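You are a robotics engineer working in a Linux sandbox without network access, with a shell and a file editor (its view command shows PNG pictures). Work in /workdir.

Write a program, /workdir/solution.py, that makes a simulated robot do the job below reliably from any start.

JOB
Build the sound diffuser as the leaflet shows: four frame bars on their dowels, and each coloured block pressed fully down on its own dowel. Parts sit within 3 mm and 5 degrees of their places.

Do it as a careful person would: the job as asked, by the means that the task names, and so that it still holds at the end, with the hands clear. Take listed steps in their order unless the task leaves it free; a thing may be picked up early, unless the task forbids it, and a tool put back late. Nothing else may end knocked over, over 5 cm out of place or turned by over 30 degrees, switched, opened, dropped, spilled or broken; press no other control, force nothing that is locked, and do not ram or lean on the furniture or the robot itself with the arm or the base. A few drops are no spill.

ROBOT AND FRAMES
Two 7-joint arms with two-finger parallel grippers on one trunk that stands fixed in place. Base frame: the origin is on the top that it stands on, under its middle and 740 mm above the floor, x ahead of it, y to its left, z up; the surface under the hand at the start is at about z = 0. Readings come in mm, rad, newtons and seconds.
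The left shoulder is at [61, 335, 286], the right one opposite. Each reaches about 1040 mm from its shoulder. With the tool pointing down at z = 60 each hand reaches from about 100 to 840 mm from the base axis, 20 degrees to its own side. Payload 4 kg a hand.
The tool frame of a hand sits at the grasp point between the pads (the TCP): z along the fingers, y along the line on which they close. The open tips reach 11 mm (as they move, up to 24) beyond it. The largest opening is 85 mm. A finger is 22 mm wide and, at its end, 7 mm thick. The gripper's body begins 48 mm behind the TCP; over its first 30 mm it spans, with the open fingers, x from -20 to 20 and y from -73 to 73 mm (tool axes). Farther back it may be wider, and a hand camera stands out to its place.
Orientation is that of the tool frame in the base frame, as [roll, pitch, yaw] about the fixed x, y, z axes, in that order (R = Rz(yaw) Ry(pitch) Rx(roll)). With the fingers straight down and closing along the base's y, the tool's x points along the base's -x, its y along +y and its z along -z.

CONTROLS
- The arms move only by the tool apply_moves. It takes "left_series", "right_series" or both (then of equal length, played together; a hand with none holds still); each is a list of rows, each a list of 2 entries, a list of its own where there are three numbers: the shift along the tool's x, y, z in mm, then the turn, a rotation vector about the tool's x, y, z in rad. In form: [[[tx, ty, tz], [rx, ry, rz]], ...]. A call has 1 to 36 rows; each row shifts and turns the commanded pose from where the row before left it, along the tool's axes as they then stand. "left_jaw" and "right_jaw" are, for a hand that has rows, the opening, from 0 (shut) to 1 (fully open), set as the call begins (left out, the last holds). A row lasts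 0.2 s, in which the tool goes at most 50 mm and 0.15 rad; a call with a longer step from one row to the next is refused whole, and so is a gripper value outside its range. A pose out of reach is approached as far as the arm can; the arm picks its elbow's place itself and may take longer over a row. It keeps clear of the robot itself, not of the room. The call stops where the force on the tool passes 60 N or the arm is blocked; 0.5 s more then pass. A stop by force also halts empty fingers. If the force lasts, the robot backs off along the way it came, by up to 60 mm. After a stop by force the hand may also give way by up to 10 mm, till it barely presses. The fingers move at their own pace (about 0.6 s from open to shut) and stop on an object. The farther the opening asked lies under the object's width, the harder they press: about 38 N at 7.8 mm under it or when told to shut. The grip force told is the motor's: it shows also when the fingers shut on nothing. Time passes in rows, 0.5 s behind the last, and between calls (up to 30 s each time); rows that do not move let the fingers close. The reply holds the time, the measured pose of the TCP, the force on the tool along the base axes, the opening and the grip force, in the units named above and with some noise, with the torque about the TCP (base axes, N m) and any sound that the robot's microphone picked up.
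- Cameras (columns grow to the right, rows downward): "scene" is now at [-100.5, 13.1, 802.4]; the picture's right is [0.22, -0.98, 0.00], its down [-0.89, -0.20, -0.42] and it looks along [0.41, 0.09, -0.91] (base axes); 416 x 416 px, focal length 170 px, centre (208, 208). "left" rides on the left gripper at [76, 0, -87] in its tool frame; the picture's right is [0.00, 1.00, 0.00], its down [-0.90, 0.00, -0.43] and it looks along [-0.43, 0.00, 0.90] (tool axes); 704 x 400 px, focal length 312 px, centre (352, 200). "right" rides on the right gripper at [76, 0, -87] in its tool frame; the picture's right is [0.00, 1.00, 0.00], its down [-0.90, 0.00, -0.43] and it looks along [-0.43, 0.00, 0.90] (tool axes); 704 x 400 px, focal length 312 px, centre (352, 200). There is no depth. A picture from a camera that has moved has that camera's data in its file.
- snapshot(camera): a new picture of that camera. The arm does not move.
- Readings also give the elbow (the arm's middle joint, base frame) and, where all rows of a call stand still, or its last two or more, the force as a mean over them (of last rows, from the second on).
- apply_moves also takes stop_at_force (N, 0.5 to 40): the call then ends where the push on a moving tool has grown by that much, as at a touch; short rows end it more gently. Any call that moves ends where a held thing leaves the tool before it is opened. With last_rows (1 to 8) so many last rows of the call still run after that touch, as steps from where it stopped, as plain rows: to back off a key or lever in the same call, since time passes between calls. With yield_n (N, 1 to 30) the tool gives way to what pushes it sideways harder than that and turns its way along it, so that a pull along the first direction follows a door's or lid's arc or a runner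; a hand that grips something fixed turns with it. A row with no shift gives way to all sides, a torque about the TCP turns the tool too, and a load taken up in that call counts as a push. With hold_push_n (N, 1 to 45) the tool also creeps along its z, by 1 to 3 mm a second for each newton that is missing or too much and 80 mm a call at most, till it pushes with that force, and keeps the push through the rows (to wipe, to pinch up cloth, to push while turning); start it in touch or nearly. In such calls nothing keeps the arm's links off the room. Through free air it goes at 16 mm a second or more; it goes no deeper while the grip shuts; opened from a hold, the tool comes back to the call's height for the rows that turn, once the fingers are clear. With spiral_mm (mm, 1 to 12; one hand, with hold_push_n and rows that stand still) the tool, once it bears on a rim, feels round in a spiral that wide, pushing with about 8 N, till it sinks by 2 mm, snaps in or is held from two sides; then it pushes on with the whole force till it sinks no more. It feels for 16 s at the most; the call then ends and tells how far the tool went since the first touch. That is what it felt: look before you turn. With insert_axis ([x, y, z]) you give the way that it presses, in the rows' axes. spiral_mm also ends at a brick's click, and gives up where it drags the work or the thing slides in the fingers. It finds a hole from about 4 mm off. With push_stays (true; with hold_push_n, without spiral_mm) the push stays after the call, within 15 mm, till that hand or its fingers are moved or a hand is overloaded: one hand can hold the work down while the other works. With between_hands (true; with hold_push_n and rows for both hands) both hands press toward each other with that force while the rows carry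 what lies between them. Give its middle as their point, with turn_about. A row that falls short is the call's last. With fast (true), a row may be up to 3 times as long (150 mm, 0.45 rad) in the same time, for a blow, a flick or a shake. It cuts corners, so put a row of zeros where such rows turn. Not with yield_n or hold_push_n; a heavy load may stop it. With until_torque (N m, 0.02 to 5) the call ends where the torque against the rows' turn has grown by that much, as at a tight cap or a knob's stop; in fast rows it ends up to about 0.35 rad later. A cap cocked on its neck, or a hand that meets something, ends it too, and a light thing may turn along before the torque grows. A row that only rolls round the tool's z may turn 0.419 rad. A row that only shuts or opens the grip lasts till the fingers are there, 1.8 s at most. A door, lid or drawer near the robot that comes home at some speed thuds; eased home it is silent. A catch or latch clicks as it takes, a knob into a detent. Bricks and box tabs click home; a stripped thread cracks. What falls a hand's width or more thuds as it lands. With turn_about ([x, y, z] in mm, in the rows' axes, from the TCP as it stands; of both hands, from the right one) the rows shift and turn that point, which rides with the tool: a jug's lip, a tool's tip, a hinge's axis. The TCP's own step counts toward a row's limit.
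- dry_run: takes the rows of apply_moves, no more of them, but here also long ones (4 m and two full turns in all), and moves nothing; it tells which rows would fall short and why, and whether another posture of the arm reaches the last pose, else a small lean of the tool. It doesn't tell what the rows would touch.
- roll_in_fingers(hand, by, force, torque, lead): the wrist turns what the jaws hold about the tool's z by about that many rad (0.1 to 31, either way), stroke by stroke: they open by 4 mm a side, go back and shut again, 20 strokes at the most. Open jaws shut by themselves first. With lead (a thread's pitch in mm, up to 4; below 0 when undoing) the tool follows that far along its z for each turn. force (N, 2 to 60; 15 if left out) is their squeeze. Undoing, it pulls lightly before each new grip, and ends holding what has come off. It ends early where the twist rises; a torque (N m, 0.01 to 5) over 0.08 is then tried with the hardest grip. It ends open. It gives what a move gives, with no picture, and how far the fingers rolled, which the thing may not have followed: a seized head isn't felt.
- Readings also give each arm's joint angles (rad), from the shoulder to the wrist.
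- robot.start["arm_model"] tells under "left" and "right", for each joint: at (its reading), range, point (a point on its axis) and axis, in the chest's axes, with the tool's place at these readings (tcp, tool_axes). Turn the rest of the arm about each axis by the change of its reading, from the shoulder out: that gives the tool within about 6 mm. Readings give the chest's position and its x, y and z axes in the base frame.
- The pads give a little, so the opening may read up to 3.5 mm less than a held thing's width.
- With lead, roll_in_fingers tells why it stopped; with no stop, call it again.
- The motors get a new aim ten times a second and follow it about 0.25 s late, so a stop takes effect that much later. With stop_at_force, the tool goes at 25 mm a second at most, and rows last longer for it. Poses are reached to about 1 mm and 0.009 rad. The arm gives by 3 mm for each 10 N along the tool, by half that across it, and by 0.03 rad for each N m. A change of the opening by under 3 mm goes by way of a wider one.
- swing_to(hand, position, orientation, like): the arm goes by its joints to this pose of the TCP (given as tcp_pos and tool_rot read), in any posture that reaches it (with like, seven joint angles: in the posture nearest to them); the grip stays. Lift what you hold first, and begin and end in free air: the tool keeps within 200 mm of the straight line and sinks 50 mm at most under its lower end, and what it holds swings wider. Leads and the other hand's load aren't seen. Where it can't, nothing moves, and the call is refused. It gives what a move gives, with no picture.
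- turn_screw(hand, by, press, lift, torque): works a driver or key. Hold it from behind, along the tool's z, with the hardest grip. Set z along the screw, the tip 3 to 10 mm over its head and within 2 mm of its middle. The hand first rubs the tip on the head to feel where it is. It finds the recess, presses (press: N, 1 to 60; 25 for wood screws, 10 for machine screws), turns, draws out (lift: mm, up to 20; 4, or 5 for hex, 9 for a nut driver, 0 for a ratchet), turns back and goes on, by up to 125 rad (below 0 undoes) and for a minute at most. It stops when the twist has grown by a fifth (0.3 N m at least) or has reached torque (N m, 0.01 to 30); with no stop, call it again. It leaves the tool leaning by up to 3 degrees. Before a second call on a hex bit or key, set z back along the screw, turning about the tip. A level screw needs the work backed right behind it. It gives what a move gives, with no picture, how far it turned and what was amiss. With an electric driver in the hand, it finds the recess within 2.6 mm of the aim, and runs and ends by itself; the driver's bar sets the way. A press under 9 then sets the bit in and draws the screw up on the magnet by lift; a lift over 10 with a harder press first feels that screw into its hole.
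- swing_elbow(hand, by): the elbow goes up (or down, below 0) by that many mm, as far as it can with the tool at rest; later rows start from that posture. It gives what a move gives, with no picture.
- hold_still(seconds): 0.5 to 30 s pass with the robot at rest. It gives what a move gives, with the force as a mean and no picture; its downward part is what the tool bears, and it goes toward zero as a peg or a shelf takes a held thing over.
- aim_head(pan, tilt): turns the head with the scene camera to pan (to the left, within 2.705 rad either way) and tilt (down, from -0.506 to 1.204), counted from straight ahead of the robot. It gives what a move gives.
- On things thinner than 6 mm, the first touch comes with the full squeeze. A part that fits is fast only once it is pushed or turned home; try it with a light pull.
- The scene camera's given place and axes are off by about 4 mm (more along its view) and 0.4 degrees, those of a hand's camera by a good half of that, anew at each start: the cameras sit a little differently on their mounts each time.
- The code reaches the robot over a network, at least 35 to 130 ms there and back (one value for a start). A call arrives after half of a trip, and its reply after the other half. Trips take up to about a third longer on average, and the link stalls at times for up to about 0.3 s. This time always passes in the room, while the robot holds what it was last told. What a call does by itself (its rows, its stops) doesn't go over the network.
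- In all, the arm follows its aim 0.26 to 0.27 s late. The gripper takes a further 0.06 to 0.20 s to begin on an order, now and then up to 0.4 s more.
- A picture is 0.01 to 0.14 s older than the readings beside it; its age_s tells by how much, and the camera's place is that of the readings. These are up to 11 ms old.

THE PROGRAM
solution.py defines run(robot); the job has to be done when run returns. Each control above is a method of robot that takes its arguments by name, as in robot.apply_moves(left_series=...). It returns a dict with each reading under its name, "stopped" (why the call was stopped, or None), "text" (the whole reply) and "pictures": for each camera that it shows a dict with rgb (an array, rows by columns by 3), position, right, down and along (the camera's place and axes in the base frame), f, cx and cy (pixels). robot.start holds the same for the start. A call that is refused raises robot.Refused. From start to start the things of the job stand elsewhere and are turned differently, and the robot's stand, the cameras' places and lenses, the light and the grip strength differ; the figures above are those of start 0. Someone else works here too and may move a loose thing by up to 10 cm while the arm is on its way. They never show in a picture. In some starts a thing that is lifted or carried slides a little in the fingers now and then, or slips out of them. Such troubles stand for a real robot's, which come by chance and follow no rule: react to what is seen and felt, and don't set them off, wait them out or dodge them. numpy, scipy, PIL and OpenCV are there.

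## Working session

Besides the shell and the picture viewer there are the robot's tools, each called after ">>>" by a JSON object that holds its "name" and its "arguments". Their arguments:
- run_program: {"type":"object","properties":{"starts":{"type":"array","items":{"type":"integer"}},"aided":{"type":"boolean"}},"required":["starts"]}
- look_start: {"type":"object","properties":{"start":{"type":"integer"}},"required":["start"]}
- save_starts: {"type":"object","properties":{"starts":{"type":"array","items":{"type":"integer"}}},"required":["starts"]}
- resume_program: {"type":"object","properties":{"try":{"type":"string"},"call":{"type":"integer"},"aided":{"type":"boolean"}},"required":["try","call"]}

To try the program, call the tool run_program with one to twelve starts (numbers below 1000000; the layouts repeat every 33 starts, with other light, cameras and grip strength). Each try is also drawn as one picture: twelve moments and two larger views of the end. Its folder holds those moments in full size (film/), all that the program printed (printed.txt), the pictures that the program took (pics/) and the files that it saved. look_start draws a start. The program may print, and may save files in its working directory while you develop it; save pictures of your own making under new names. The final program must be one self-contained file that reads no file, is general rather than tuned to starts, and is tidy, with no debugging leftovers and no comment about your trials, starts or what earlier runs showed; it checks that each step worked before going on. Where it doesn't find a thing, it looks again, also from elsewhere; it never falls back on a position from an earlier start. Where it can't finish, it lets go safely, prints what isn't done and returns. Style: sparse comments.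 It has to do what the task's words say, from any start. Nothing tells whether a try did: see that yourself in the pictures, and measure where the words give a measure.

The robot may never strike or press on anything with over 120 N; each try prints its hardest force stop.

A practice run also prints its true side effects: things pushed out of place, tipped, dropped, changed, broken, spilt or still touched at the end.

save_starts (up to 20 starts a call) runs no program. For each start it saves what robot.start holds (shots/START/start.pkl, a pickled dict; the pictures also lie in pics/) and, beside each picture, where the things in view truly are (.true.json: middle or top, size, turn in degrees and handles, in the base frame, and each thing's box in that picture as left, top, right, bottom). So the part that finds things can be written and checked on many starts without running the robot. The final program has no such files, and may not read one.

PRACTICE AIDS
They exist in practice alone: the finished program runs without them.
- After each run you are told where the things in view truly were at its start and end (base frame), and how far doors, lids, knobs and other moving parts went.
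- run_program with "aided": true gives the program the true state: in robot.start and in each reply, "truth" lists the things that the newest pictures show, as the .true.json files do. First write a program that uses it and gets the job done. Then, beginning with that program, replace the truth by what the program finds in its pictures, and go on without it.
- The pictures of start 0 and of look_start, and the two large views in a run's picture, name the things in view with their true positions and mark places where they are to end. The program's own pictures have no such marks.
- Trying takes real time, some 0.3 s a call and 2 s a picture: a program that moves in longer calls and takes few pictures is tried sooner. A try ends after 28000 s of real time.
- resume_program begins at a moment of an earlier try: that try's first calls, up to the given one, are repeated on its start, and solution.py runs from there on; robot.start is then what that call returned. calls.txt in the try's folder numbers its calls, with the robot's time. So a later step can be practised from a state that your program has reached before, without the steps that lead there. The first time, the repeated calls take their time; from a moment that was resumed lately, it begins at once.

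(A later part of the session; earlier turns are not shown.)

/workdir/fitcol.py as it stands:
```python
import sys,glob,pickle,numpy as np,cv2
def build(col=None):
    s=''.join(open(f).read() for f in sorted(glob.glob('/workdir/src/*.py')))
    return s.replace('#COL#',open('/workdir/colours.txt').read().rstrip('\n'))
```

```bash
cd /workdir && cat src/e_plan.py src/f_rig.py
```

```text
SAFE_HEIGHT, TRAVEL_HEIGHT = 142.0, 275.0
PICK_ROOM, TIGHT_ROOM, RELEASE_ROOM = 16.0, 8.0, 6.0
TILTS = (0, 0.15, -0.15, 0.3, -0.3, 0.45, -0.45, -0.6, 0.6, -0.8, -1.0, -1.15)


def pointing(x, y, z, yaw, tilt=0.0):
    """A tool pose with the fingers down, tilted about the line on which they close."""
    return flat(x, y, z, yaw) @ pose(turn=(0, PI + tilt, 0))


def heading(tool):
    yaw = math.atan2(-tool[0, 1], tool[1, 1])
    return yaw, math.atan2(-tool[:2, 2] @ (math.cos(yaw), math.sin(yaw)), -tool[2, 2])


def level(tool):
    return pointing(*tool[:3, 3], *heading(tool))


def raised(T, by):
    return pose((0, 0, by)) @ T


def backed_off(tool, by):
    """The pose from which the open fingers slide down round a part."""
    up = (0, 0, 1) - tool[2, 1] * tool[:3, 1]
    return pose(by * up / np.linalg.norm(up)) @ tool


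def joints(hand, tool):
    """The joint angles with the elbow up, and the wrist's distance from the shoulder."""
    wrist = tool[:3, 3] - WRIST * tool[:3, 2] - SHOULDER[hand]
    distance, side = np.linalg.norm(wrist), 1 if hand == "left" else -1
    swing = math.atan2(wrist[1], wrist[0])
    elbow = math.acos(np.clip((distance ** 2 - UPPER_ARM ** 2 - FOREARM ** 2) / (2 * UPPER_ARM * FOREARM), -1, 1))
    lift = (math.atan2(math.hypot(*wrist[:2]), wrist[2])
            - math.atan2(FOREARM * math.sin(elbow), UPPER_ARM + FOREARM * math.cos(elbow)))
    R = inv(flat(0, 0, 0, swing) @ pose(turn=(0, lift + elbow, 0))) @ tool
    twist, bend, roll = math.atan2(R[1, 2], R[0, 2]), math.acos(np.clip(R[2, 2], -1, 1)), math.atan2(-R[2, 1], R[2, 0])
    return [-side * swing, lift, 0.0, elbow, side * twist, bend, side * roll], distance


def reach_slack(hand, tool):
    """Below 0 out of reach, from 1 on well within it."""
    (swing, _, _, _, twist, bend, roll), distance = joints(hand, tool)
    return min((distance - 252) / 40, (724 - distance) / 50, (2.75 - abs(roll)) / 0.5, (1.97 - bend) / 0.2,
               (bend - 0.2) / 0.3, (2.0 - abs(twist)) / 0.5, (2.2 - abs(swing)) / 0.4)


@functools.lru_cache(None)
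def hand_points(width, room):
    boxes = [(box, 7) for w in (width, min(85, width + room)) for box in fingers(w)] + [(box, 14) for box in HAND_BODY]
    points = np.vstack([box.surface(step)[0] for box, step in boxes])
    return points[np.unique(np.round(points / 2), axis=0, return_index=True)[1]]


def clearance(points, obstacles):
    """The least room between the points and the (box, margin) obstacles, up to 20 mm."""
    room, low, high = 20.0, points.min(0), points.max(0)
    for box, margin in obstacles:
        extent = abs(box.T[:3, :3]) @ box.size / 2 + room + margin
        if (box.middle + extent > low).all() and (box.middle - extent < high).all():
            near = points[(abs(points - box.middle) < extent).all(1)]
            if len(near):
                room = min(room, box.distance(near).min() - margin)
    return room


def outline(tool, held=None):
    points = hand_points(36, PICK_ROOM)
    return carry(tool, np.vstack([points, held.corners()]) if held else points)


def hover(tool, held=None, least=50):
    """The pose above from which the hand and its load clear all parts."""
    return raised(tool, max(SAFE_HEIGHT - outline(tool, held)[:, 2].min(), least))


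def robot_room(hand, points):
    """How far the points keep from the columns of the arms and of the head."""
    columns = [(*SHOULDER[h][:2], 60, 350 if h == hand else 750) for h in HANDS] + [(-15, 0, 64, 900)]
    return min(np.hypot(points[:, 0] - x, points[:, 1] - y).min(initial=200, where=points[:, 2] < top) - radius
               for x, y, radius, top in columns)


def pose_cost(hand, tool, held, room, obstacles):
    """What it costs to grip or let go of the held part at this pose."""
    slack, tilt = reach_slack(hand, tool), heading(tool)[1]
    if slack < 0 or not -1.25 < tilt < 0.85:
        return math.inf
    above = hover(tool, held)
    slack = min(slack, reach_slack(hand, above), *(robot_room(hand, outline(T)) / 15 for T in (tool, above)))
    if slack < 0:
        return math.inf
    way = [tool] + [backed_off(tool, by) for by in (20, 45) if abs(tool[2, 1]) > 0.03]
    free = min(clearance(carry(T, hand_points(grip_width(held), room)), obstacles) for T in way)
    if free < 0:
        return math.inf
    return 3 * max(0, 1 - slack) ** 2 + 3 * max(0, 1 - free / 8) ** 2 + 2 * tilt ** 2


def grip_width(held):
    return float(held.size[np.argmax(abs(held.T[1, :3]))])


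def grips(part):
    """Ways to take the part as (cost, tool pose), cheapest first."""
    up, found = int(np.argmax(abs(part.T[2, :3]))), []
    height, down = part.size[up], -part.T[:3, up] * np.sign(part.T[2, up])
    for axis in (a for a in range(3) if a != up and part.size[a] < 65):
        other = 3 - axis - up
        spare = int((part.size[other] / 2 - 16) / 13)
        depths = (13, 10) if height < 20 else [d for d in (29, 21, 13) if d < height - 6]
        for sign, tilt, depth, shift in itertools.product((1, -1), TILTS, depths, range(-spare, spare + 1)):
            tool = pose(part.middle + 13 * shift * part.T[:3, other] - (height - depth) / 2 * down)
            tool[:3, :3] = np.column_stack([np.cross(sign * part.T[:3, axis], down), sign * part.T[:3, axis], down])
            tool = tool @ pose(turn=(0, tilt, 0)) @ pose((0, 0, depth / 2 - 5 * abs(tilt) - tip_reach(part.size[axis])))
            cost = abs(tilt) + 0.05 * (depths[0] - depth) + (0.6 if part.kind == "bar" else 0.15) * abs(shift)
            found.append((cost + 3 * abs(tool[2, 1]), tool))
    return sorted(found, key=lambda grip: grip[0])


def grip_depth(held):
    """How far the part reaches in between the fingers."""
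    points = held.surface(4)[0]
    return tip_reach(grip_width(held)) - points[abs(points[:, 0]) < 11, 2].min(initial=99)


def turns(part):
    count = 2 if part.kind == "bar" else 4
    return [part.T @ flat(0, 0, 0, 2 * PI * k / count) for k in range(count)]


def flips_needed(part):
    """How many quarter turns in the hand bring the part's holes to face down."""
    if part.T[2, 2] > 0.7:
        return 0
    return 1 if (abs(part.T[2, 0]) > 0.7 if part.kind == "bar" else part.T[2, 2] > -0.7) else 2


def on_dowel(part, target):
    """Whether the part needs nothing but a push to get to this pose on the board."""
    off = part.middle - target[:3, 3]
    return math.hypot(*off[:2]) < 3 and abs(off[2]) < 7 and angle(part.T, target) < 0.07


class Plan:
    """A hand takes the part at the pose pick and sets it down at target: on a place of the board, or aside."""

    def __init__(self, cost, hand, part, pick, room, target, place):
        self.cost, self.hand, self.part, self.pick, self.room = cost, hand, part, pick, room
        self.target, self.place = target, place
        self.held = part.at(inv(pick) @ part.T)
        self.drop = level(target @ inv(self.held.T))
        self.on_dowel = place is not None and on_dowel(part, target)


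def best_drop(hand, held, targets, obstacles, bound=math.inf):
    """The cheapest of the (cost, pose, place) targets for a held part, or None."""
    best, back = None, inv(held.T)
    for cost, T, place in targets:
        tool = T @ back
        if cost < bound and abs(tool[2, 1]) < 0.4 and tool[2, 2] < -0.3:
            cost += pose_cost(hand, level(tool), held, RELEASE_ROOM, obstacles)
            if cost < bound:
                best, bound = (cost, T, place), cost - 0.1
    return best


def best_plan(part, targets, obstacles, hand_costs, banned=(), bound=math.inf):
    """The cheapest plan that brings the part to one of the targets, or None."""
    best, targets = None, sorted(targets, key=lambda target: target[0])
    for (own, pick), (hand, extra) in itertools.product(grips(part), hand_costs.items()):
        if own + extra >= bound or any(h == hand and gap(T, pick) < 30 and angle(T, pick) < 0.1 for h, T in banned):
            continue
        held = part.at(inv(pick) @ part.T)
        cost, room = pose_cost(hand, pick, held, PICK_ROOM, obstacles), PICK_ROOM
        if 1.5 < cost:
            cost, room = min((cost, room), (1.5 + pose_cost(hand, pick, held, TIGHT_ROOM, obstacles), TIGHT_ROOM))
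        cost += own + extra
        if drop := cost < bound and best_drop(hand, held, targets, obstacles, bound - cost):
            best = Plan(cost + drop[0], hand, part, pick, room, *drop[1:])
            bound = best.cost - 0.1
    return best


def open_air(hand, point):
    """The nearest spot over which the upright hand can turn freely."""
    spot, shoulder = np.array(point[:2], float), SHOULDER[hand][:2]
    for _ in range(3):
        for column in (shoulder * (1, -1), np.array([-15.0, 0])):
            spot[0] = max(spot[0], column[0] + math.sqrt(max(0, 195 ** 2 - (spot[1] - column[1]) ** 2)))
        spot[0] = min(spot[0], 460)
        radius = np.linalg.norm(spot - shoulder)
        spot = shoulder + (spot - shoulder) * np.clip(radius, 290, 620) / radius
    return spot


def overlook(hand, point, z, turn):
    """A pose for a look from over the point, with the hand turned by so much from its middle posture."""
    spot, shoulder = open_air(hand, point), SHOULDER[hand]
    swing = math.atan2(spot[1] - shoulder[1], spot[0] - shoulder[0])
    return pointing(*spot, z, swing + PI - turn * np.sign(shoulder[1]))


def route(hand, start, goal, held=None):
    """Poses from one hovering pose to another, upright in between and round the hand's own shoulder."""
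    ends, height = [], max(TRAVEL_HEIGHT, hover(pointing(0, 0, 0, 0), held)[2, 3])
    for tool in (start, goal):
        out = open_air(hand, tool[:3, 3]) - SHOULDER[hand][:2]
        swing = math.atan2(out[1], out[0])
        ends.append([np.linalg.norm(out), swing, max(tool[2, 3], height), (heading(tool)[0] - swing) % (2 * PI)])
    path = []
    for radius, swing, z, yaw in np.linspace(*ends, 7):
        spot = open_air(hand, SHOULDER[hand][:2] + radius * np.array([math.cos(swing), math.sin(swing)]))
        path.append(pointing(*spot, z, np.clip(yaw, 0.45, 2 * PI - 0.45) + swing))
    return path + [goal]


def squared(T):
    """A part's pose in the tool frame once the pads have centred and squared it."""
    axis = T[:3, np.argmax(abs(T[1, :3]))]
    turn = np.cross(axis * np.sign(axis[1]), (0, 1, 0))
    return pose(T[:3, 3] * (1, 0, 1), turn) @ pose(-T[:3, 3]) @ T


def way_in(place, filled):
    """The height over the board at which a part meets something, and a shift that keeps a bar off its neighbours."""
    beside = [PLACES[i] for i in filled if place.distance(PLACES[i].surface(9)[0]).min() < 4]
    away = np.zeros(3)
    for bar in beside * (place.kind == "bar"):
        away += -place.T[:3, 0] if carry(inv(place.T), bar.middle)[0] > 0 else place.T[:3, 1]
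    return max([DOWEL_TOP] + [box.top for box in beside]) - BOARD_TOP, 1.3 * away


PARK = {"left": pointing(230, 620, 400, PI + 0.8), "right": pointing(230, -620, 400, PI - 0.8)}


class Setback(Exception):
    """A step did not go as planned."""


def steps_along(start, path, step, turn=0.14):
    """The start and the poses after it at which the rows of a move end."""
    poses = [start]
    for goal in path:
        start = poses[-1]
        shift, spin = carry(inv(start), goal[:3, 3]), Rotation.from_matrix((inv(start) @ goal)[:3, :3]).as_rotvec()
        count = math.ceil(max(np.linalg.norm(shift) / step, np.linalg.norm(spin) / turn) - 1e-4)
        poses += [start @ pose(shift * i / count, spin * i / count) for i in range(1, count + 1)]
    return poses


def rows_between(poses):
    changes = [inv(a) @ b for a, b in zip(poses, poses[1:])]
    return [[T[:3, 3].tolist(), Rotation.from_matrix(T[:3, :3]).as_rotvec().tolist()] for T in changes]


class Rig:
    """The robot, working with one hand at a time while the other is parked."""

    def __init__(self, robot):
        self.robot, self.reading = robot, robot.start
        self.cameras = {hand: Camera(hand) for hand in HANDS}
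        self.shift = {hand: np.zeros(3) for hand in HANDS}
        self.hand = self.aim = self.held = None
        self.stops, self.heard = [], ""

    def read(self, name):
        return self.reading[f"{self.hand}_{name}"]

    def measured(self):
        T = pose(self.read("tcp_pos"))
        T[:3, :3] = Rotation.from_euler("xyz", self.read("tool_rot")).as_matrix()
        return T

    @property
    def tool(self):
        """Where the tool is, in the same terms as its camera's pictures."""
        return pose(self.shift[self.hand]) @ self.measured()

    def holds(self):
        return self.held is not None and abs(self.read("width") + 1 - grip_width(self.held)) < 3

    def check_hold(self):
        if self.held and not self.holds():
            raise Setback(f"the {self.held.kind} part slipped out")

    def begin(self):
        for self.hand in HANDS:
            self.aim = self.measured()
            x, _, z = self.aim[:3, 3]
            self.move(pose((min(450 - x, 0), 0, 400 - z)) @ self.aim, opening=85)
        for self.hand in reversed(HANDS):
            self.swing_home()

    def swing_home(self):
        """Brings the arm to its parking pose in a known posture, if the robot finds a way."""
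        park = PARK[self.hand]
        try:
            self.reading = self.robot.swing_to(
                hand=self.hand, position=park[:3, 3].tolist(), like=[float(q) for q in joints(self.hand, park)[0]],
                orientation=Rotation.from_matrix(park[:3, :3]).as_euler("xyz").tolist())
            self.aim = park
        except self.robot.Refused:
            self.travel(park)

    def use(self, hand):
        if hand != self.hand:
            self.park()
            self.hand, self.aim = hand, PARK[hand]

    def park(self):
        if gap(self.aim, PARK[self.hand]) > 1:
            self.move(*route(self.hand, self.aim, PARK[self.hand]))
            self.swing_home()

    def move(self, *path, opening=None, step=40, rest=0, **options):
        """Moves straight from pose to pose. Tells whether the arm got there unhindered."""
        poses = steps_along(self.aim, path, step)
        poses += poses[-1:] * rest
        if opening is not None:
            options[self.hand + "_jaw"] = min(1.0, opening / 85)
        for first in range(0, len(poses) - 1, 36):
            stretch = poses[first:first + 37]
            try:
                self.reading = self.robot.apply_moves(**{self.hand + "_series": rows_between(stretch)}, **options)
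            except self.robot.Refused as why:
                raise Setback(f"a move was refused: {why}") from why
            start, self.aim = self.aim, stretch[-1]
            self.heard += str(self.reading.get("heard", ""))
            trace(self, options)  #D
            if "on the row's line" in self.reading["text"] and gap(start, self.aim) > 0.1:
                way = (self.aim - start)[:3, 3] / gap(start, self.aim)
                self.aim = pose(way * ((self.measured() - self.aim)[:3, 3] @ way)) @ self.aim
                return False
            if self.reading["stopped"] or any("out of reach" in key for key in self.reading):
                self.aim = self.measured()
                return False
        if np.linalg.norm(self.read("wrist_force")) < 3:
            self.stops.append((self.measured(), self.aim))
        return True

    def placing(self, point, spot):
        """The aim that brings a point riding with the tool to the spot, allowing for the arm's recent errors."""
        errors = [carry(got, point) - carry(aim, point) for got, aim in self.stops[-4:]
                  if gap(aim, self.aim) < 25 and angle(aim, self.aim) < 1e-4]
        error = self.shift[self.hand] + (np.mean(errors, 0) if errors else 0)
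        return pose(spot - error - carry(self.aim, point)) @ self.aim

    def bring(self, point, spot, **options):
        return self.move(self.placing(point, spot), **options)

    def travel(self, goal, **options):
        if not self.move(*route(self.hand, self.aim, goal, self.held), **options):
            self.check_hold()
            raise Setback("the arm was held up on its way")
        if gap(self.measured(), goal) > 5 or angle(self.measured(), goal) > 0.025:
            self.aim = self.measured()
            self.move(goal)

    def rise(self):
        if outline(self.aim, self.held)[:, 2].min() < SAFE_HEIGHT - 5:
            way = [backed_off(self.aim, by) for by in (7, 20, 45)]
            self.move(*way, hover(way[-1], self.held, 0))

    def set_jaws(self, opening):
        self.move(opening=opening, rest=4)

    def can_follow(self, path):
        try:
            reply = self.robot.dry_run(**{self.hand + "_series": rows_between(steps_along(self.aim, path, 400, 1.0))})
        except self.robot.Refused:
            return True
        if any("fall short" in key for key in reply): note("DRY", reply["text"][:300])  #D
        return not any("fall short" in key for key in reply)

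    def look(self):
        picture = self.robot.snapshot(camera=self.hand)["pictures"][self.hand]
        links = arm_links(self.robot.start["arm_model"], self.reading)
        view = View(picture, self.cameras[self.hand], self.read("width"), links)
        self.shift[self.hand] = view.tool[:3, 3] - self.read("tcp_pos")
        keep(self, view)  #D
        return view

    def look_from(self, goal):
        """A picture of the table from this pose, with whatever the hand holds masked out."""
        self.travel(goal, opening=None if self.held else 85)
        view = self.look()
        if self.held:
            view.clear *= 1 - view.cover([self.held.at(view.tool @ self.held.T)], 4)
        return view

    def look_round(self, point, heights=(290, 290, 290), turns=(1.7, 0, -1.7)):
        return [self.look_from(overlook(self.hand, point, z, turn)) for z, turn in zip(heights, turns)]
```

```bash
cd /workdir && cat src/g_job.py
```

```text
SURVEY = ((300, 370, 0, 0), (480, 350, 0, 0), (400, 90, PI, 0), (250, 90, PI, 0.3))
SURVEY_SHIFTS = ((0, 0, 0), (30, -50, -40), (-10, 50, -70))
BARE_BOARD = Shape([PLATE], [hole for bar in PLACES[:4] for hole in holes(bar)])
BOARD_FREEDOM = (20, 20, 1.5, 0.004, 0.004, 0.5)


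class Bench:
    """What is known about the things on the table, and the ways of looking that keep it up to date."""

    def __init__(self, rig):
        self.rig = rig
        self.board, self.filled, self.loose, self.leaflets = None, [], [], []
        self.overview, self.latest, self.unsure = [], [], []
        self.shifts = {hand: itertools.cycle(SURVEY_SHIFTS) for hand in HANDS}

    def placed(self, box):
        return box.at(self.board @ box.T)

    def built(self):
        return [self.placed(box) for box in assembly(self.filled).boxes]

    def others(self, *parts):
        return [p for p in self.loose if p not in parts]

    def obstacles(self, *parts):
        dowels = [Box(self.board @ pose((x, y, 25)), (7, 7, 10)) for x, y, _ in assembly(self.filled).dowels]
        return ([(box, 1) for box in (TABLE, *self.built(), *dowels)] + [(p, 2.5) for p in self.others(*parts)]
                + [(box, 8) for box in self.leaflets])

    def open_places(self):
        return [i for i in range(len(PLACES)) if i not in self.filled]

    def missing(self):
        known = [p.kind for p in (*self.loose, self.rig.held) if p]
        counts = {kind: sum(PLACES[i].kind == kind for i in self.open_places()) - known.count(kind) for kind in STEPS}
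        return {kind: count for kind, count in counts.items() if count > 0}

    def scan(self, hand):
        """Pictures of the hand's side of the table, from other spots each time."""
        self.rig.use(hand)
        side, (dx, dy, dz) = np.sign(SHOULDER[hand][1]), next(self.shifts[hand])
        views = [self.rig.look_from(pointing(x + dx, 50 + side * (y + dy), 420 + dz, PI - side * turn, tilt))
                 for x, y, turn, tilt in SURVEY]
        if self.rig.cameras[hand].table is None:
            self.rig.cameras[hand].table = table_colour(views)
        return views

    def calibrate(self):
        """Learns from the bare board how the camera sits on its mount, and which way round the board lies."""
        camera, views = self.rig.cameras[self.rig.hand], []
        if (T := find_board(self.overview)) is not None:
            views = self.rig.look_round(T[:2, 3], (210, 170, 210), (2.2, 0.7, -0.9))
            T = find_board(views, area=around(T[:2, 3], 260))
        if T is None:
            return False
        T = refine(T, BARE_BOARD, views, reaches=(8, 6, 4, 2.9, 2, 1.5), camera=camera)[0]
        T, margin = orient_board(T, views, ())
        T, support, _ = refine(T, assembly([]), views, reaches=(2, 1.5, 1, 1), camera=camera)
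        note("calibrated", T[:2, 3], math.degrees(yaw_of(T)), margin, support, camera.error[:3, 3])  #D
        if margin < 0.4 or support < 0.75:
            camera.error = np.eye(4)
            return False
        self.board = T
        self.overview += views
        return True

    def survey(self):
        waiting = list(HANDS)
        for hand in HANDS * 3:
            if hand in waiting:
                self.overview += self.scan(hand)
                if self.calibrate():
                    waiting.remove(hand)
        if waiting:
            raise Setback("the board was not made out")
        self.leaflets = find_leaflets(self.overview)
        self.loose = find_parts(self.overview, self.missing(), self.built(), self.leaflets)
        note("found", len(self.loose), sorted((round(p.match, 2), p.kind) for p in self.loose)[:3])  #D
        if self.missing():
            self.look_again(self.board[:3, 3])

    def look_again(self, point):
        """Looks round the point and, if something stays missing, round the board and over the whole table."""
        rig = self.rig
        self.latest = rig.look_round(point)
        self.update(point)
        if self.missing() and np.linalg.norm((point - self.board[:3, 3])[:2]) > 80:
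            self.latest += rig.look_round(self.board[:3, 3])
            self.update(point)
        for hand in sorted(HANDS, key=lambda h: h != rig.hand):
            if self.missing() and (hand == rig.hand or not rig.held):
                self.latest += self.scan(hand)
                self.update(point)

    def update(self, point):
        """Brings all that the latest pictures show up to date. Something may have fallen near the point."""
        views = self.latest
        self.update_board(views)
        for part in list(self.loose):
            blockers = self.others(part) + self.built()
            if in_sight(part, views, blockers):
                fitted, match = fit_part(part, views, blockers, rim=0.5)
                part.T = fitted.T
                if match < 0.33:
                    note("gone", part.kind, part.middle, match)  #D
                    self.loose.remove(part)
        known = self.loose + self.built()
        near = known + [Box(pose((*point[:2], 0)), (160, 160, 30))]
        found = find_parts(views, self.missing(), known, self.leaflets, near)
        note("refound", [(p.kind, p.middle.round(), p.T[2, :3].round(2), round(p.match, 2)) for p in found], self.missing())  #D
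        self.loose += found
        self.unsure += found

    def update_board(self, views):
        shape = assembly(self.filled)
        T, support, count = refine(self.board, shape, views, self.loose, reaches=(2.9, 2, 1.5, 1.5))
        if support < 0.7 and (found := find_board(views, self.filled, around(self.board[:2, 3], 260))) is not None:
            found = flat(*found[:3, 3], yaw_of(self.board) + wrap(yaw_of(found) - yaw_of(self.board), PI / 2))
            if not self.filled:
                found = orient_board(found, views, self.loose)[0]
            fit = refine(found, shape, views)
            T, support, count = max((T, support, count), fit, key=lambda f: f[1] * min(f[2], 300))
        note("update board", T[:2, 3], math.degrees(yaw_of(T)), support, count)  #D
        if support > 0.6 and count > 100:
            self.board = T

    def track_board(self, view, *blockers):
        """The board as this picture shows it, which takes in the arm's errors of height and lean."""
        fits = [refine(self.board, assembly(self.filled), [view], [*self.loose, *blockers], BOARD_FREEDOM, reaches)
                for reaches in ((2.9, 2.5, 2, 1.2, 1), (5, 4, 2.9, 2, 1.2, 1))]
        T, support, count = max(fits, key=lambda fit: fit[1])
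        note("  board", (inv(self.board) @ T)[:3, 3], math.degrees(yaw_of(inv(self.board) @ T)), support, count)  #D
        if support < 0.6 or count < 40:
            raise Setback("the board is not where it was")
        self.board = flat(*T[:2, 3], 0, yaw_of(T))
        return T

    def track_held(self, view):
        held, support = fit_held(self.rig.held, view, self.built() + self.loose)
        if support > 0.5:
            self.rig.held = held

    def track_part(self, part, view):
        fitted, match = fit_part(part, [view], self.others(part) + self.built(), (6, 4, 2.5, 1.5, 1), rim=0)
        note("  part", fitted.middle - part.middle, math.degrees(angle(fitted.T, part.T)), match)  #D
        if match < 0.35:
            raise Setback(f"the {part.kind} part is not where it was")
        part.T = fitted.T

    def is_seated(self, index, views, board):
        """Whether the pictures show the part down on its place; None if they hardly show it."""
        place = PLACES[index].at(board @ PLACES[index].T)
        blockers = self.loose + [self.placed(PLACES[i]) for i in self.filled if i != index]
        fits = [refine(raised(place.T, lift), plain(place), views, blockers, (1, 1, 3, 0.02, 0.02, 0.01), (3, 2, 1.2, 1))
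                for lift in (0, 9)]
        T, support, count = fits[int(fits[1][1] > fits[0][1] + 0.05)]
        off = np.linalg.norm(holes(place.at(T)) - holes(place), axis=1).max()
        note("  seated", index, T[:3, 3] - place.middle, off, support, fits[1][1], count)  #D
        return None if count < 20 else bool(support > 0.5 and off < 3)

    def confirm(self, index):
        """Looks at a part that has just been let go on its place, a second time from elsewhere if in doubt."""
        view = self.rig.look()
        if self.is_seated(index, [view], self.track_board(view, self.placed(PLACES[index]))):
            return True
        views = self.rig.look_round(self.board[:3, 3], (230, 230, 230))
        self.update_board(views)
        return self.is_seated(index, views, self.board)

    def inspect(self):
        """Looks the whole assembly over and reopens the places whose parts are seen not to sit."""
        views = self.rig.look_round(self.board[:3, 3], (230, 230, 230))
        self.update_board(views)
        self.filled = [i for i in self.filled if self.is_seated(i, views, self.board) is not False]

    def find_holes(self, part):
        """Finds out on which side a part that was found anew has its holes."""
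        rig, blockers, options = self.rig, self.others(part) + self.built(), sides(part)
        for tries_left in range(4, -1, -1):
            marks, seen = np.transpose([hole_mark(side, self.latest, blockers) for side in options])
            unseen = [side for side, weight in zip(options, seen) if weight < 0.5]
            note("  holes", part.kind, np.array([side.T[2, 2] for side in options]), marks, seen)  #D
            if marks.max() > 0.25 or len(unseen) < 2 or not tries_left:
                break
            hand, tool = self.vantage(unseen, blockers)
            if hand is None:
                break
            rig.use(hand)
            self.latest.append(rig.look_from(tool))
            part.T = fit_part(part, self.latest, blockers, (2, 1.5))[0].T
            options = sides(part)
        part.T = options[int(np.argmax(marks + [0.01 * side.T[2, 2] for side in options]))].T

    def vantage(self, options, blockers):
        """The hand and the pose from which the holes would show best in these poses of a part."""
        view, best = copy.copy(self.latest[-1]), (0.2, None, None)
        z = max(SAFE_HEIGHT, *(box.top for box in blockers + options)) + 20
        for hand, side, turn in itertools.product(HANDS, np.arange(12) * PI / 6, (-2.2, -1.1, 0, 1.1, 2.2)):
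            tool = overlook(hand, options[0].middle + (140 * math.cos(side), 140 * math.sin(side), 0), z, turn)
            view.given = tool @ view.camera.mount
            if reach_slack(hand, tool) > 0 and all(gap(view.given, old.given) > 20 for old in self.latest):
                worth = sum(min(0.7, hole_sight(option, view, blockers).sum()) for option in options)
                best = max(best, (worth - 0.15 * (hand != self.rig.hand), hand, tool), key=lambda b: b[0])
        return best[1:]

    def free_spots(self, part):
        """Bare spots of the table with room round them, as (cost, x, y)."""
        grid = ground_grid(((100, 520), (-400, 500)))
        bare = np.float32(occupancy(self.overview, ["table", *STEPS], (0,), grid) > 0.5)
        room = np.minimum(CELL * ndimage.distance_transform_edt(np.pad(bare, 1))[1:-1, 1:-1] + 20, 110)
        for box in self.others(part) + self.built() + self.leaflets:
            room = np.minimum(room, np.min([box.distance(grid + (0, 0, z)) for z in (10, 60)], 0))
        room -= 0.05 * np.linalg.norm(grid - (330, 50, 0), axis=-1)
        spots = []
        for _ in range(8):
            cell = np.unravel_index(room.argmax(), room.shape)
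            spots.append((max(0, 80 - room[cell]) / 25, *grid[cell][:2]))
            room[np.linalg.norm(grid - grid[cell], axis=-1) < 70] = -100
        return spots


PATIENCE = 14
SIGHT_BIAS = np.array([0.5, 0, 0])
TAPS = [(2.0, PI * k / 1.5) for k in (0, 1, 2, 0.5, 1.5, 2.5)] + [(3.4, PI * (k + 0.5) / 3) for k in range(6)]


class Job:
    def __init__(self, robot):
        self.rig = Rig(robot)
        self.bench = Bench(self.rig)
        self.banned, self.regrip = [], False

    def board_targets(self, part):
        """The open places of the part's kind over which nothing lies, in each of its turns."""
        bench, targets = self.bench, []
        for i in bench.open_places():
            place = bench.placed(PLACES[i])
            shaft = Box(raised(place.T, 60), place.size + (0, 0, 120))
            if place.kind == part.kind and not any(overlap(p, shaft) for p in bench.others(part)):
                targets += [(0, T, i) for T in turns(place)]
        return [target for target in targets if on_dowel(part, target[1])] or targets

    def table_targets(self, part, flips):
        """Poses on free spots from which the part needs that many flips."""
        targets, obstacles = [], [(box, 8) for box, _ in self.bench.obstacles(part)[1:]]
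        for (cost, x, y), stance, yaw in itertools.product(self.bench.free_spots(part), STANCES, np.arange(8) * PI / 4):
            aside = standing(part.kind, stance, x, y, yaw)
            if flips_needed(aside) == flips and (flips < flips_needed(part) or gap(aside.T, part.T) > 50):
                if clearance(aside.surface(15)[0], obstacles) > 0:
                    targets.append((cost, aside.T, None))
        return targets

    def cheapest(self, parts, targets_for):
        costs = {hand: 0.4 * (hand != self.rig.hand) for hand in sorted(HANDS, key=lambda h: h != self.rig.hand)}
        best = None
        for part in parts:
            bound = best.cost - 0.1 if best else math.inf
            best = best_plan(part, targets_for(part), self.bench.obstacles(part), costs, self.banned, bound) or best
        return best

    def choose(self, kind):
        """The next move: a part onto the board, else one to a better spot or stance, else a neighbour aside."""
        due = [p for p in self.bench.loose if p.kind == kind]
        leaning = [p for p in self.bench.loose if not rests(p)]
        near = [p for p in self.bench.loose if any(p is not q and q.distance(p.middle) < 110 for q in due)]
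        for parts in (leaning, due):
            plan = (self.cheapest([p for p in parts if p in due and flips_needed(p) == 0], self.board_targets)
                    or self.cheapest(parts, lambda p: self.table_targets(p, max(0, flips_needed(p) - 1)))
                    or self.cheapest(parts, lambda p: self.table_targets(p, flips_needed(p))))
            if plan:
                return plan
        return self.cheapest(near, lambda p: self.table_targets(p, flips_needed(p)))

    def choose_drop(self, kind):
        """Where the part that is already in the hand goes."""
        rig = self.rig
        part = rig.held.at(rig.tool @ rig.held.T)
        options = [self.board_targets(part)] * (part.kind == kind and not self.regrip)
        for targets in options + [self.table_targets(part, flips) for flips in range(3)]:
            if drop := best_drop(rig.hand, rig.held, targets, self.bench.obstacles()):
                return Plan(drop[0], rig.hand, part, rig.tool, 0, *drop[1:])
        raise Setback(f"there is no room to put the {part.kind} part down")

    def choose_pick(self, kind):
        """The best move that the robot's own check finds within reach."""
        rig, bench = self.rig, self.bench
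        while bench.unsure:
            if (part := bench.unsure.pop()) in bench.loose:
                bench.find_holes(part)
        for _ in range(8):
            if not (plan := self.choose(kind)):
                break
            rig.use(plan.hand)
            first, second = hover(plan.pick, plan.held), hover(plan.drop, plan.held)
            self.banned.append((plan.hand, plan.pick))
            if rig.can_follow([*route(rig.hand, rig.aim, first), plan.pick, first,
                               *route(rig.hand, first, second, plan.held), plan.drop]):
                return plan
            note("BANNED")  #D
        self.banned.clear()
        raise Setback(f"no {kind} part can be taken")

    def grasp(self, plan):
        rig, bench, part = self.rig, self.bench, plan.part
        rig.travel(hover(backed_off(plan.pick, 45), least=10), opening=grip_width(plan.held) + plan.room)
        bench.track_part(part, rig.look())
        rig.move(backed_off(part.T @ inv(plan.held.T), 45))
        bench.track_part(part, rig.look())
        grasp = part.T @ inv(plan.held.T)
        rig.move(backed_off(grasp, 36))
        if not rig.bring((0, 0, 0), grasp[:3, 3], stop_at_force=5):
            raise Setback("the fingers met something on the way down")
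        rig.set_jaws(0)
        rig.held = part.at(squared(inv(rig.tool) @ part.T))
        if not rig.holds():
            rig.held = None
            rig.set_jaws(rig.read("width") + 2 * plan.room)
            raise Setback(f"the fingers did not close on the {part.kind} part")
        bench.loose.remove(part)
        self.banned.pop()
        self.regrip = False

    def lift(self, plan):
        rig = self.rig
        if not rests(plan.part) and not rig.move(backed_off(rig.aim, 15), stop_at_force=6):
            rig.check_hold()
            self.release()
            raise Setback(f"the {plan.part.kind} part is stuck")
        rig.rise()
        rig.check_hold()

    def sight(self, plan):
        """Looks at the held part and the board. Gives the tool pose that seats the part, and the seat."""
        rig, bench, place = self.rig, self.bench, PLACES[plan.place]
        rig.check_hold()
        view = rig.look()
        bench.track_held(view)
        board = bench.track_board(view, rig.held.at(view.tool @ rig.held.T))
        seat = carry(board, holes(place).mean(0)) - view.tool[:3, :3] @ SIGHT_BIAS
        target = min(turns(bench.placed(place)), key=lambda T: angle(T, plan.target))
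        tool = level(target @ inv(rig.held.T))
        tool = pose(seat - carry(tool, holes(rig.held).mean(0))) @ tool
        if angle(rig.held.T, plan.held.T) + gap(rig.held.T, plan.held.T) / 60 > 0.07:
            cramped = pose_cost(rig.hand, tool, rig.held, RELEASE_ROOM, bench.obstacles()) == math.inf
            if cramped or grip_depth(rig.held) < 8:
                self.regrip = True
                raise Setback(f"the {place.kind} part has slid too far in the fingers")
        return tool, seat

    def height(self, seat):
        return carry(self.rig.tool, holes(self.rig.held).mean(0))[2] - seat[2]

    def tap(self, spot):
        """Taps the part down round a spot that it bears on. Gives the shift at which it sinks in, or None."""
        rig, foot = self.rig, holes(self.rig.held).mean(0)
        spot = spot + (0, 0, self.height(spot))
        for radius, turn in [(0, 0)] + TAPS:
            shift = np.array([radius * math.cos(turn), radius * math.sin(turn), 0])
            above = rig.placing(foot, spot + shift + (0, 0, 3))
            rig.move(raised(rig.aim, max(0, (above - rig.aim)[2, 3])), above, raised(above, -9), step=3)
            rig.check_hold()
            note("  tap", shift, self.height(spot), rig.read("wrist_force"))  #D
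            if self.height(spot) < -3 and rig.read("wrist_force")[2] < 9:
                return shift
        return None

    def lower(self, place, seat):
        """Lowers the part from just over its neighbours. Tells whether it has got onto its dowel."""
        rig, foot = self.rig, holes(self.rig.held).mean(0)
        entry, away = way_in(place, self.bench.filled)
        away = self.bench.board[:3, :3] @ away
        for lift in (10, 6, 3):
            if not rig.bring(foot, seat + away + (0, 0, entry + lift), stop_at_force=8):
                return False
        note("  off", carry(rig.tool, foot) - seat - away - (0, 0, entry + 3))  #D
        rig.heard = ""
        stages = [away + (0, 0, 13)] + [np.array([0, 0, 12])] * int(away.any()) + [np.array([0, 0, 3])]
        for _ in range(4):
            while stages and rig.bring(foot, seat + stages[0], stop_at_force=8):
                stages.pop(0)
            rig.check_hold()
            note("  down", self.height(seat), rig.heard, rig.read("wrist_force"))  #D
            if self.height(seat) < 6.5 or "snap" in rig.heard:
                return True
            if not stages or self.height(seat) > entry + 5 or (shift := self.tap(seat + stages[0])) is None:
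                break
            seat = seat + shift
            stages = [stage for stage in stages if stage[2] < self.height(seat)] or stages[-1:]
        return False

    def press(self, index, seat):
        """Presses the part home, lets go and makes sure that it sits."""
        rig, snapped = self.rig, False
        for push in (7, 7, 9, 10):
            rig.move(raised(rig.aim, rig.measured()[2, 3] - push - rig.aim[2, 3]), step=3)
            note("  press", self.height(seat), rig.heard, rig.read("wrist_force"), rig.read("moment"))  #D
            snapped = "snap" in rig.heard and self.height(seat) < 2.5
            bar_down = PLACES[index].kind == "bar" and self.height(seat) < 2.5 and rig.read("wrist_force")[2] > 4
            if snapped or bar_down or self.height(seat) < -5 or not rig.holds():
                break
        rig.move(raised(rig.aim, rig.measured()[2, 3] - 0.5 - rig.aim[2, 3]), step=4)
        note("  RESID", rig.hand, rig.held.kind, rig.tool[:3, :3].T @ (carry(rig.tool, holes(rig.held).mean(0)) - seat), 0, rig.read("wrist_force"))  #D
        self.release()
        if not snapped and not self.bench.confirm(index):
            raise Setback(f"the {PLACES[index].kind} part does not sit")
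        self.bench.filled.append(index)

    def insert(self, plan):
        rig, place = self.rig, PLACES[plan.place]
        entry = way_in(place, self.bench.filled)[0]
        rig.travel(hover(plan.drop, rig.held))
        goal, seat = self.sight(plan)
        for _ in range(2):
            rig.move(raised(goal, entry + 22))
            goal, seat = self.sight(plan)
            if angle(goal, rig.tool) > 0.009:
                rig.move(raised(goal, entry + 14))
            if self.lower(place, seat):
                return self.press(plan.place, seat)
            rig.move(raised(rig.aim, goal[2, 3] + entry + 14 - rig.aim[2, 3]), step=10)
        self.regrip = True
        self.bench.suspect = True  #D
        raise Setback(f"the {place.kind} part did not go onto its dowel")

    def release(self):
        self.rig.set_jaws(grip_width(self.rig.held) + RELEASE_ROOM)
        self.rig.held = None
        self.rig.rise()

    def set_aside(self, plan):
        rig, bench = self.rig, self.bench
        rig.travel(hover(plan.drop, rig.held))
        bench.track_held(rig.look())
        goal = level(plan.target @ inv(rig.held.T))
        rig.move(raised(goal, 30))
        rig.move(raised(goal, -25), step=3, stop_at_force=3)
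        rig.check_hold()
        self.release()
        part = plan.part.at(plan.target)
        bench.loose.append(part)
        bench.latest = [rig.look()]
        bench.track_part(part, bench.latest[0])
        bench.unsure += [part] * self.regrip

    def advance(self):
        """One move toward the end of the leaflet's current step."""
        rig, bench = self.rig, self.bench
        kind, holding = PLACES[bench.open_places()[0]].kind, rig.held is not None
        plan = self.choose_drop(kind) if holding else self.choose_pick(kind)
        note("PLAN", plan.part.kind, plan.hand, plan.part.middle.round(), plan.place, plan.target[:3, 3].round(), round(plan.cost, 1), heading(plan.pick), heading(plan.drop), plan.held.middle, plan.room, "ON DOWEL" * int(plan.on_dowel))  #D
        if not holding:
            self.grasp(plan)
            if plan.on_dowel:
                rig.heard = ""
                return self.press(plan.place, holes(bench.placed(PLACES[plan.place])).mean(0))
            self.lift(plan)
        return self.set_aside(plan) if plan.place is None else self.insert(plan)

    def clear_hand(self):
        """Lifts the hand clear of the parts, empty unless it holds its part properly."""
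        rig = self.rig
        if rig.held and not rig.holds():
            rig.held = None
            rig.set_jaws(rig.read("width") + RELEASE_ROOM)
        rig.rise()

    def build(self):
        """Works till all parts are seen to sit. Gives up once many moves in a row bring no progress."""
        rig, bench = self.rig, self.bench
        rig.begin()
        bench.survey()
        most, idle, trouble = 0, 0, None
        while idle < PATIENCE:
            try:
                if trouble:
                    trouble = None
                    self.clear_hand()
                    bench.look_again(rig.tool[:3, 3])
                if bench.open_places():
                    self.advance()
                else:
                    bench.inspect()
                    if not bench.open_places():
                        return
                    raise Setback("a part does not sit")
            except Setback as why:
                note("SETBACK", why)  #D
                print(str(why).replace("the ", "").replace(" part", "")[:40], end="; ")  #D
                trouble = why
            most, idle = (len(bench.filled), 0) if len(bench.filled) > most else (most, idle + 1)
        raise trouble or Setback("no headway was made")

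    def withdraw(self):
        """Sets down what the hand may still hold and parks it."""
        self.clear_hand()
        if self.rig.held:
            self.set_aside(self.choose_drop(None))
        self.rig.park()


def run(robot):
    job = Job(robot)
    inject(job)  #D
    for stage in (job.build, job.withdraw):
        try:
            stage()
        except Setback as why:
            print("Stopped:", why)
    left = [PLACES[i].kind for i in job.bench.open_places()]
    print("Not fitted: " + ", ".join(left) if left else "All parts are fitted.")
    dump(job)  #D
```

```bash
cd /workdir && cat dbg.txt mk.py ed.py dev.py lg.sh t11.py; ls; ls runs 2>/dev/null | tail -30
```

```text
import pickle
LOG = None
KEPT = []
np.set_printoptions(precision=2, suppress=True, linewidth=200)


def note(*a):
    global LOG
    LOG = LOG or open("log.txt", "w")
    f = lambda x: round(float(x), 2) if isinstance(x, (float, np.floating)) else tuple(f(y) for y in x) if isinstance(x, tuple) else x
    print(*[f(x) for x in a], file=LOG, flush=True)


def trace(rig, options):
    r = rig.reading
    ex = {k: v for k, v in r.items() if k not in rig.robot.start and "joints allow" not in k and "mean force" not in k and k not in ("truth", "stops so far")}
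    goal = rig.aim
    T = rig.measured()
    note("      mv", r["time"], rig.hand[0], goal[:3, 3].round(1), "e", (T[:3, 3] - goal[:3, 3]).round(1), (1000 * Rotation.from_matrix(T[:3, :3] @ goal[:3, :3].T).as_rotvec()).round(),
         "F", rig.read("wrist_force"), "w", rig.read("width"), "q3", rig.read("joint angles")[2], (r["stopped"] or "")[:75], {k: str(v)[:60] for k, v in ex.items() if "stopped" not in k} or "")


def keep(rig, view):
    import sys
    fr = sys._getframe()
    while fr and not isinstance(fr.f_locals.get("self"), (Job, Bench)):
        fr = fr.f_back
    j = fr.f_locals["self"] if fr else None
    j = getattr(j, "bench", j)
    bx = lambda p: p and (p.T.copy(), p.size, p.kind)
    st = j and dict(board=j.board, filled=list(j.filled), loose=[bx(p) for p in j.loose], held=bx(rig.held), leaflets=[bx(p) for p in j.leaflets])
    KEPT.append(dict(jpg=cv2.imencode(".png", view.rgb)[1], given=view.given, f=view.f, hand=rig.hand, state=st,
                     reading={k: v for k, v in rig.reading.items() if k not in ("pictures", "truth")}))
    note("    pic", len(KEPT) - 1)


def dump(job):
    pickle.dump(dict(views=KEPT, model=job.rig.robot.start["arm_model"], cams={h: (c.error, c.table) for h, c in job.rig.cameras.items()}), open("views.pkl", "wb"))


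DROP = DROP_RATE


def inject(job):
    import atexit
    atexit.register(lambda: dump(job))
    rig, rng = job.rig, np.random.default_rng(int(job.rig.robot.start["left_tcp_pos"][0] * 10) + DROP_SEED)
    travel, count = rig.travel, {}

    def dropping(goal, **options):
        if rig.held and rng.random() < DROP and count.get(len(job.bench.filled), 0) < 1 and sum(count.values()) < DROP_MAX:
            count[len(job.bench.filled)] = 1
            poses = steps_along(rig.aim, route(rig.hand, rig.aim, goal, rig.held), 40)
            k = int(rng.integers(1, len(poses)))
            if rng.random() < 0.3:
                k = len(poses) - 1
            note("INJECT", k, len(poses), poses[k][:3, 3])
            print("DROP", rig.held.kind, end=" ")
            if k > 1:
                rig.move(*poses[1:k])
            rig.move(*poses[k:k + 4], opening=grip_width(rig.held) + 12, rest=3)
            rig.check_hold()
        travel(goal, **options)
    rig.travel = dropping
import sys,re
from fitcol import build
s=build();a=[x for x in sys.argv[1:] if x!='final']+['0','0','0']
if 'final' in sys.argv: s=''.join(l for l in s.splitlines(True) if not l.rstrip().endswith('#D'))
else: s+=open('/workdir/dbg.txt').read().replace('DROP_RATE',a[0]).replace('DROP_MAX',a[1]).replace('DROP_SEED',a[2])
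open('/workdir/solution.py','w').write(s)
compile(s,'solution.py','exec');print(len(s.splitlines()),'lines')
def sub(f,a,b):
    f='/workdir/src/'+f
    s=open(f).read();assert s.count(a)==1,(f,a,s.count(a));open(f,'w').write(s.replace(a,b))
def between(f,a,b,new):
    f='/workdir/src/'+f
    s=open(f).read();assert s.count(a)==1,(f,a,s.count(a));i=s.index(a);j=s.index(b,i+1) if b else len(s);open(f,'w').write(s[:i]+new+s[j:])
def add(f,t): open('/workdir/src/'+f,'a').write(t)
import sys,glob,pickle,numpy as np,cv2,time
from fitcol import build
open('/workdir/core.py','w').write(build())
import core;core.note=lambda *a:None
from core import *
from col0 import truth
np.set_printoptions(precision=2,suppress=True,linewidth=170)
def load(i):
    D=pickle.load(open(f'/workdir/data/s{i}.pkl','rb'))
    cams={h:Camera(h) for h in HANDS};V=[]
    for p in D['shots']:
        v=View(p,cams[p['hand']],p['state'][p['hand']+'_width'],arm_links(D['start']['arm_model'],p['state']));v.tag=p['tag'];v.hand=p['hand'];V.append(v)
    for h in HANDS:cams[h].table=table_colour([v for v in V if v.hand==h and v.tag=='survey'])
    T=[]
    for t in truth(D):
        k=t['name'].split()[0];k={'frame':'bar','diffuser':'board'}.get(k,k)
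        T.append(Box(flat(*t['centre'][:2],SIZE[k][2]/2,np.radians(t['yaw'])),SIZE[k],k))
    return V,cams,T
IDS=[0,1,3,4,10,12,13,15,17,25,26,32]
PAL={'table':(120,110,60),'board':(255,0,255),'bar':(200,40,40),'white':(255,255,255),'orange':(255,160,0),'teal':(0,220,220),'black':(0,0,255)}
def oddsim(v): return (sum(v.odds[k][...,None]*np.array(c) for k,c in PAL.items())*(.35+.65*v.clear[...,None])).astype(np.uint8)
def grid(ims,n,name='tmp/m.png',s=1):
    ims=list(ims)+[ims[0]*0]*(-len(ims)%n)
    M=np.vstack([np.hstack(ims[i:i+n]) for i in range(0,len(ims),n)])
    cv2.imwrite('/workdir/'+name,cv2.resize(M,None,fx=s,fy=s,interpolation=cv2.INTER_AREA if s<1 else cv2.INTER_CUBIC)[...,::-1])
def fitcolours(sets):
    rng=np.random.default_rng(0);X={k:[] for k in PAL}
    for V,T in sets:
        for v in V:
            lab=np.zeros((400,704),np.uint8);K=list(PAL)
            for t in sorted(T,key=lambda t:-np.linalg.norm(t.middle-v.eye)-1000*(t.kind=='board')):
                m=v.cover([t]).astype(np.uint8);lab[cv2.dilate(m,np.ones((5,5)))>0]=9;lab[cv2.erode(m,np.ones((5,5)))>0]=K.index(t.kind)
            r,u=np.mgrid[:400,:704];d=np.stack([(u-351.5)/v.f,(r-199.5)/v.f,np.ones_like(u)],-1)@v.T[:3,:3].T;P=v.eye-d*(v.eye[2]/d[...,2:])
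            by=[t for t in T if t.kind=='board'][0].middle[1]
            lab[(lab==0)&~((P[...,0]>30)&(P[...,0]<460)&(P[...,1]>by-330)&(P[...,1]<by+300))]=9
            lab[v.clear<1]=9;F=log_colour(v.rgb)-v.camera.table
            for j,k in enumerate(K):
                x=F[lab==j]
                if len(x)>50:X[k].append(x[rng.integers(len(x),size=200)])
    out=''
    for k in PAL:
        x=np.vstack(X[k]).astype(float);w=np.ones(len(x))
        for it in range(30):
            m=w@x/w.sum();C=((x-m).T*w)@(x-m)/w.sum();d2=((x-m)@np.linalg.inv(C)*(x-m)).sum(1);w=10/(7+d2)*(d2<30)
        s=np.sqrt(np.diag(C));R=C/np.outer(s,s);f=lambda a,n:tuple(round(float(q),n) for q in a)
        out+=f'    "{k}": ({f(m,3)}, {f(s,3)}, {f([R[0,1],R[0,2],R[1,2]],2)}),\n'
    open('/workdir/colours.txt','w').write(out);print(out)
class Run:
    def __init__(s,pat):
        s.dir=sorted(glob.glob(f'/workdir/runs/{pat}' if 'start' in pat else f'/workdir/runs/{pat}*'))[-1];s.D=pickle.load(open(s.dir+'/views.pkl','rb'));s.cams={h:Camera(h) for h in HANDS}
        for h,(e,t) in s.D['cams'].items():s.cams[h].error,s.cams[h].table=e,t
        s.n=len(s.D['views'])
    def __getitem__(s,i):
        d=s.D['views'][i];g=d['given']
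        p=dict(rgb=cv2.imdecode(d['jpg'],1),f=d['f'],cx=352,cy=200,position=g[:3,3],right=g[:3,0],down=g[:3,1],along=g[:3,2])
        v=View(p,s.cams[d['hand']],d['reading'][d['hand']+'_width'],arm_links(s.D['model'],d['reading']));v.hand=d['hand'];v.reading=d['reading']
        st=d['state'] or s.D['views'][i-1]['state'];v.board,v.filled=st['board'],st['filled'];v.loose=[Box(*b) for b in st['loose']];v.leaflets=[Box(*b) for b in st['leaflets']]
        v.held=st['held'] and Box(*st['held']);v.load=[v.held.at(v.tool@v.held.T)] if v.held else []
        v.built=[b.at(v.board@b.T) for b in assembly(v.filled).boxes] if v.board is not None else []
        return v
def draw(v,boxes,im=None,col=(0,255,0)):
    im=v.rgb.copy() if im is None else im
    for b in boxes:
        c=b.corners()
        if carry(inv(v.T),c)[:,2].min()<10:continue
        p=np.round((v.project(c)-.5)*8).astype(int)
        for i in range(8):
            for j in(1,2,4):
                if not i&j:cv2.line(im,tuple(p[i]),tuple(p[i|j]),col,1,cv2.LINE_AA,3)
    return im
def rv(T):return 1000*Rotation.from_matrix(T[:3,:3]).as_rotvec()
def showfit(v,T,sh,bl,im=None,reach=1.5):
    im=cv2.resize(v.rgb,None,fx=2,fy=2,interpolation=cv2.INTER_CUBIC) if im is None else im
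    p,t,d=sh.edges(T,v,bl);w=carry(T,p);n,o,st,r=find_edges(v,w,t@T[:3,:3].T,d,reach);px=v.project(w)
    for a,b,s_ in zip(px,px+n*o[:,None],st):
        f=lambda a:tuple(np.round((2*a-.5)*8).astype(int))
        cv2.line(im,f(a),f(b),(255,0,0),1,cv2.LINE_AA,3);cv2.circle(im,f(a),8,(0,255,0) if s_>.2 else(0,0,255),-1,cv2.LINE_AA,3)
    return im
#!/bin/bash
# lg.sh run pattern
grep -E "${2:-^PLAN|SETBACK|INJECT|refound|gone|holes|SLIP|BANNED}" /workdir/runs/$1/log.txt | sed -e 's/array//g; s/  */ /g; s/\[ /[/g; s/\.\([] ,]\)/\1/g' | cut -c1-${3:-150}
from dev import *
def cases(pat):
    d=sorted(glob.glob('runs/'+pat))[-1];R=Run(d[5:]);L=[l for l in open(d+'/log.txt') if ' mv' not in l];pic=0
    for a,b in zip(L,L[1:]):
        if a.startswith('    pic'):pic=int(a.split()[1])
        if a.startswith('  holes') and b.startswith('PLAN'):
            w=b.replace('[',' ').replace(']',' ').split();k=a.split()[1]
            if pic+1>=R.n:continue
            nx=R[pic+1];prev=R[pic]
            new=[p for p in nx.loose if p.kind==k and min([np.abs(p.T-q.T).max() for q in R[max(pic-8,14)].loose]+[9])>.5]
            if new:yield R,pic,new[-1],nx
def patch(side,v,h,r=14,n=70):
    g=np.stack(np.meshgrid(np.linspace(-r,r,n),np.linspace(-r,r,n),[0.]),-1)[:,:,0]
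    return sample(v.image,v.project(h+g@side.T[:3,:3].T))
if __name__=='__main__':
  rows=[]
  for pat in sys.argv[1:]:
    for R,pic,p,nx in cases(pat):
        V=[R[i] for i in range(pic-2,pic+2)];row=[]
        for k,s in enumerate(sides(p)):
            if abs(s.T[2,2])>.7:continue
            for v in V:
                for h,w in zip(holes(s),hole_sight(s,v,[])):
                    if w>.2:
                        im=patch(s,v,h);im=np.uint8(np.clip(im*150/im.mean((0,1)).max(),0,255));cv2.putText(im,str(k),(2,10),0,.35,(0,255,0));row.append(im)
        if row:rows+=(row+[row[0]*0]*8)[:8]
  grid(rows,16,s=1.25)
ba0.py
col0.py
colours.txt
core.py
data
dbg.txt
dev.py
ed.py
fitcol.py
lg.sh
lib0.py
lib1.py
mk.py
mont.py
pics
runs
shots
solution.py
src
start0
t1.py
t10.py
t11.py
t2.py
t3.py
t4.py
t5.py
t6.py
t7.py
t8.py
t9.py
tmp
truth0.py
vis0.py
008_start3
009_start0
009_start10
009_start12
009_start13
009_start15
009_start17
009_start25
009_start26
009_start32
009_start4
010_start4
011_start1
011_start12
011_start13
011_start15
011_start17
011_start4
012_start4
013_start0
013_start1
013_start12
014_start2
014_start5
014_start6
014_start7
014_start8
014_start9
015_start11
015_start14
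```

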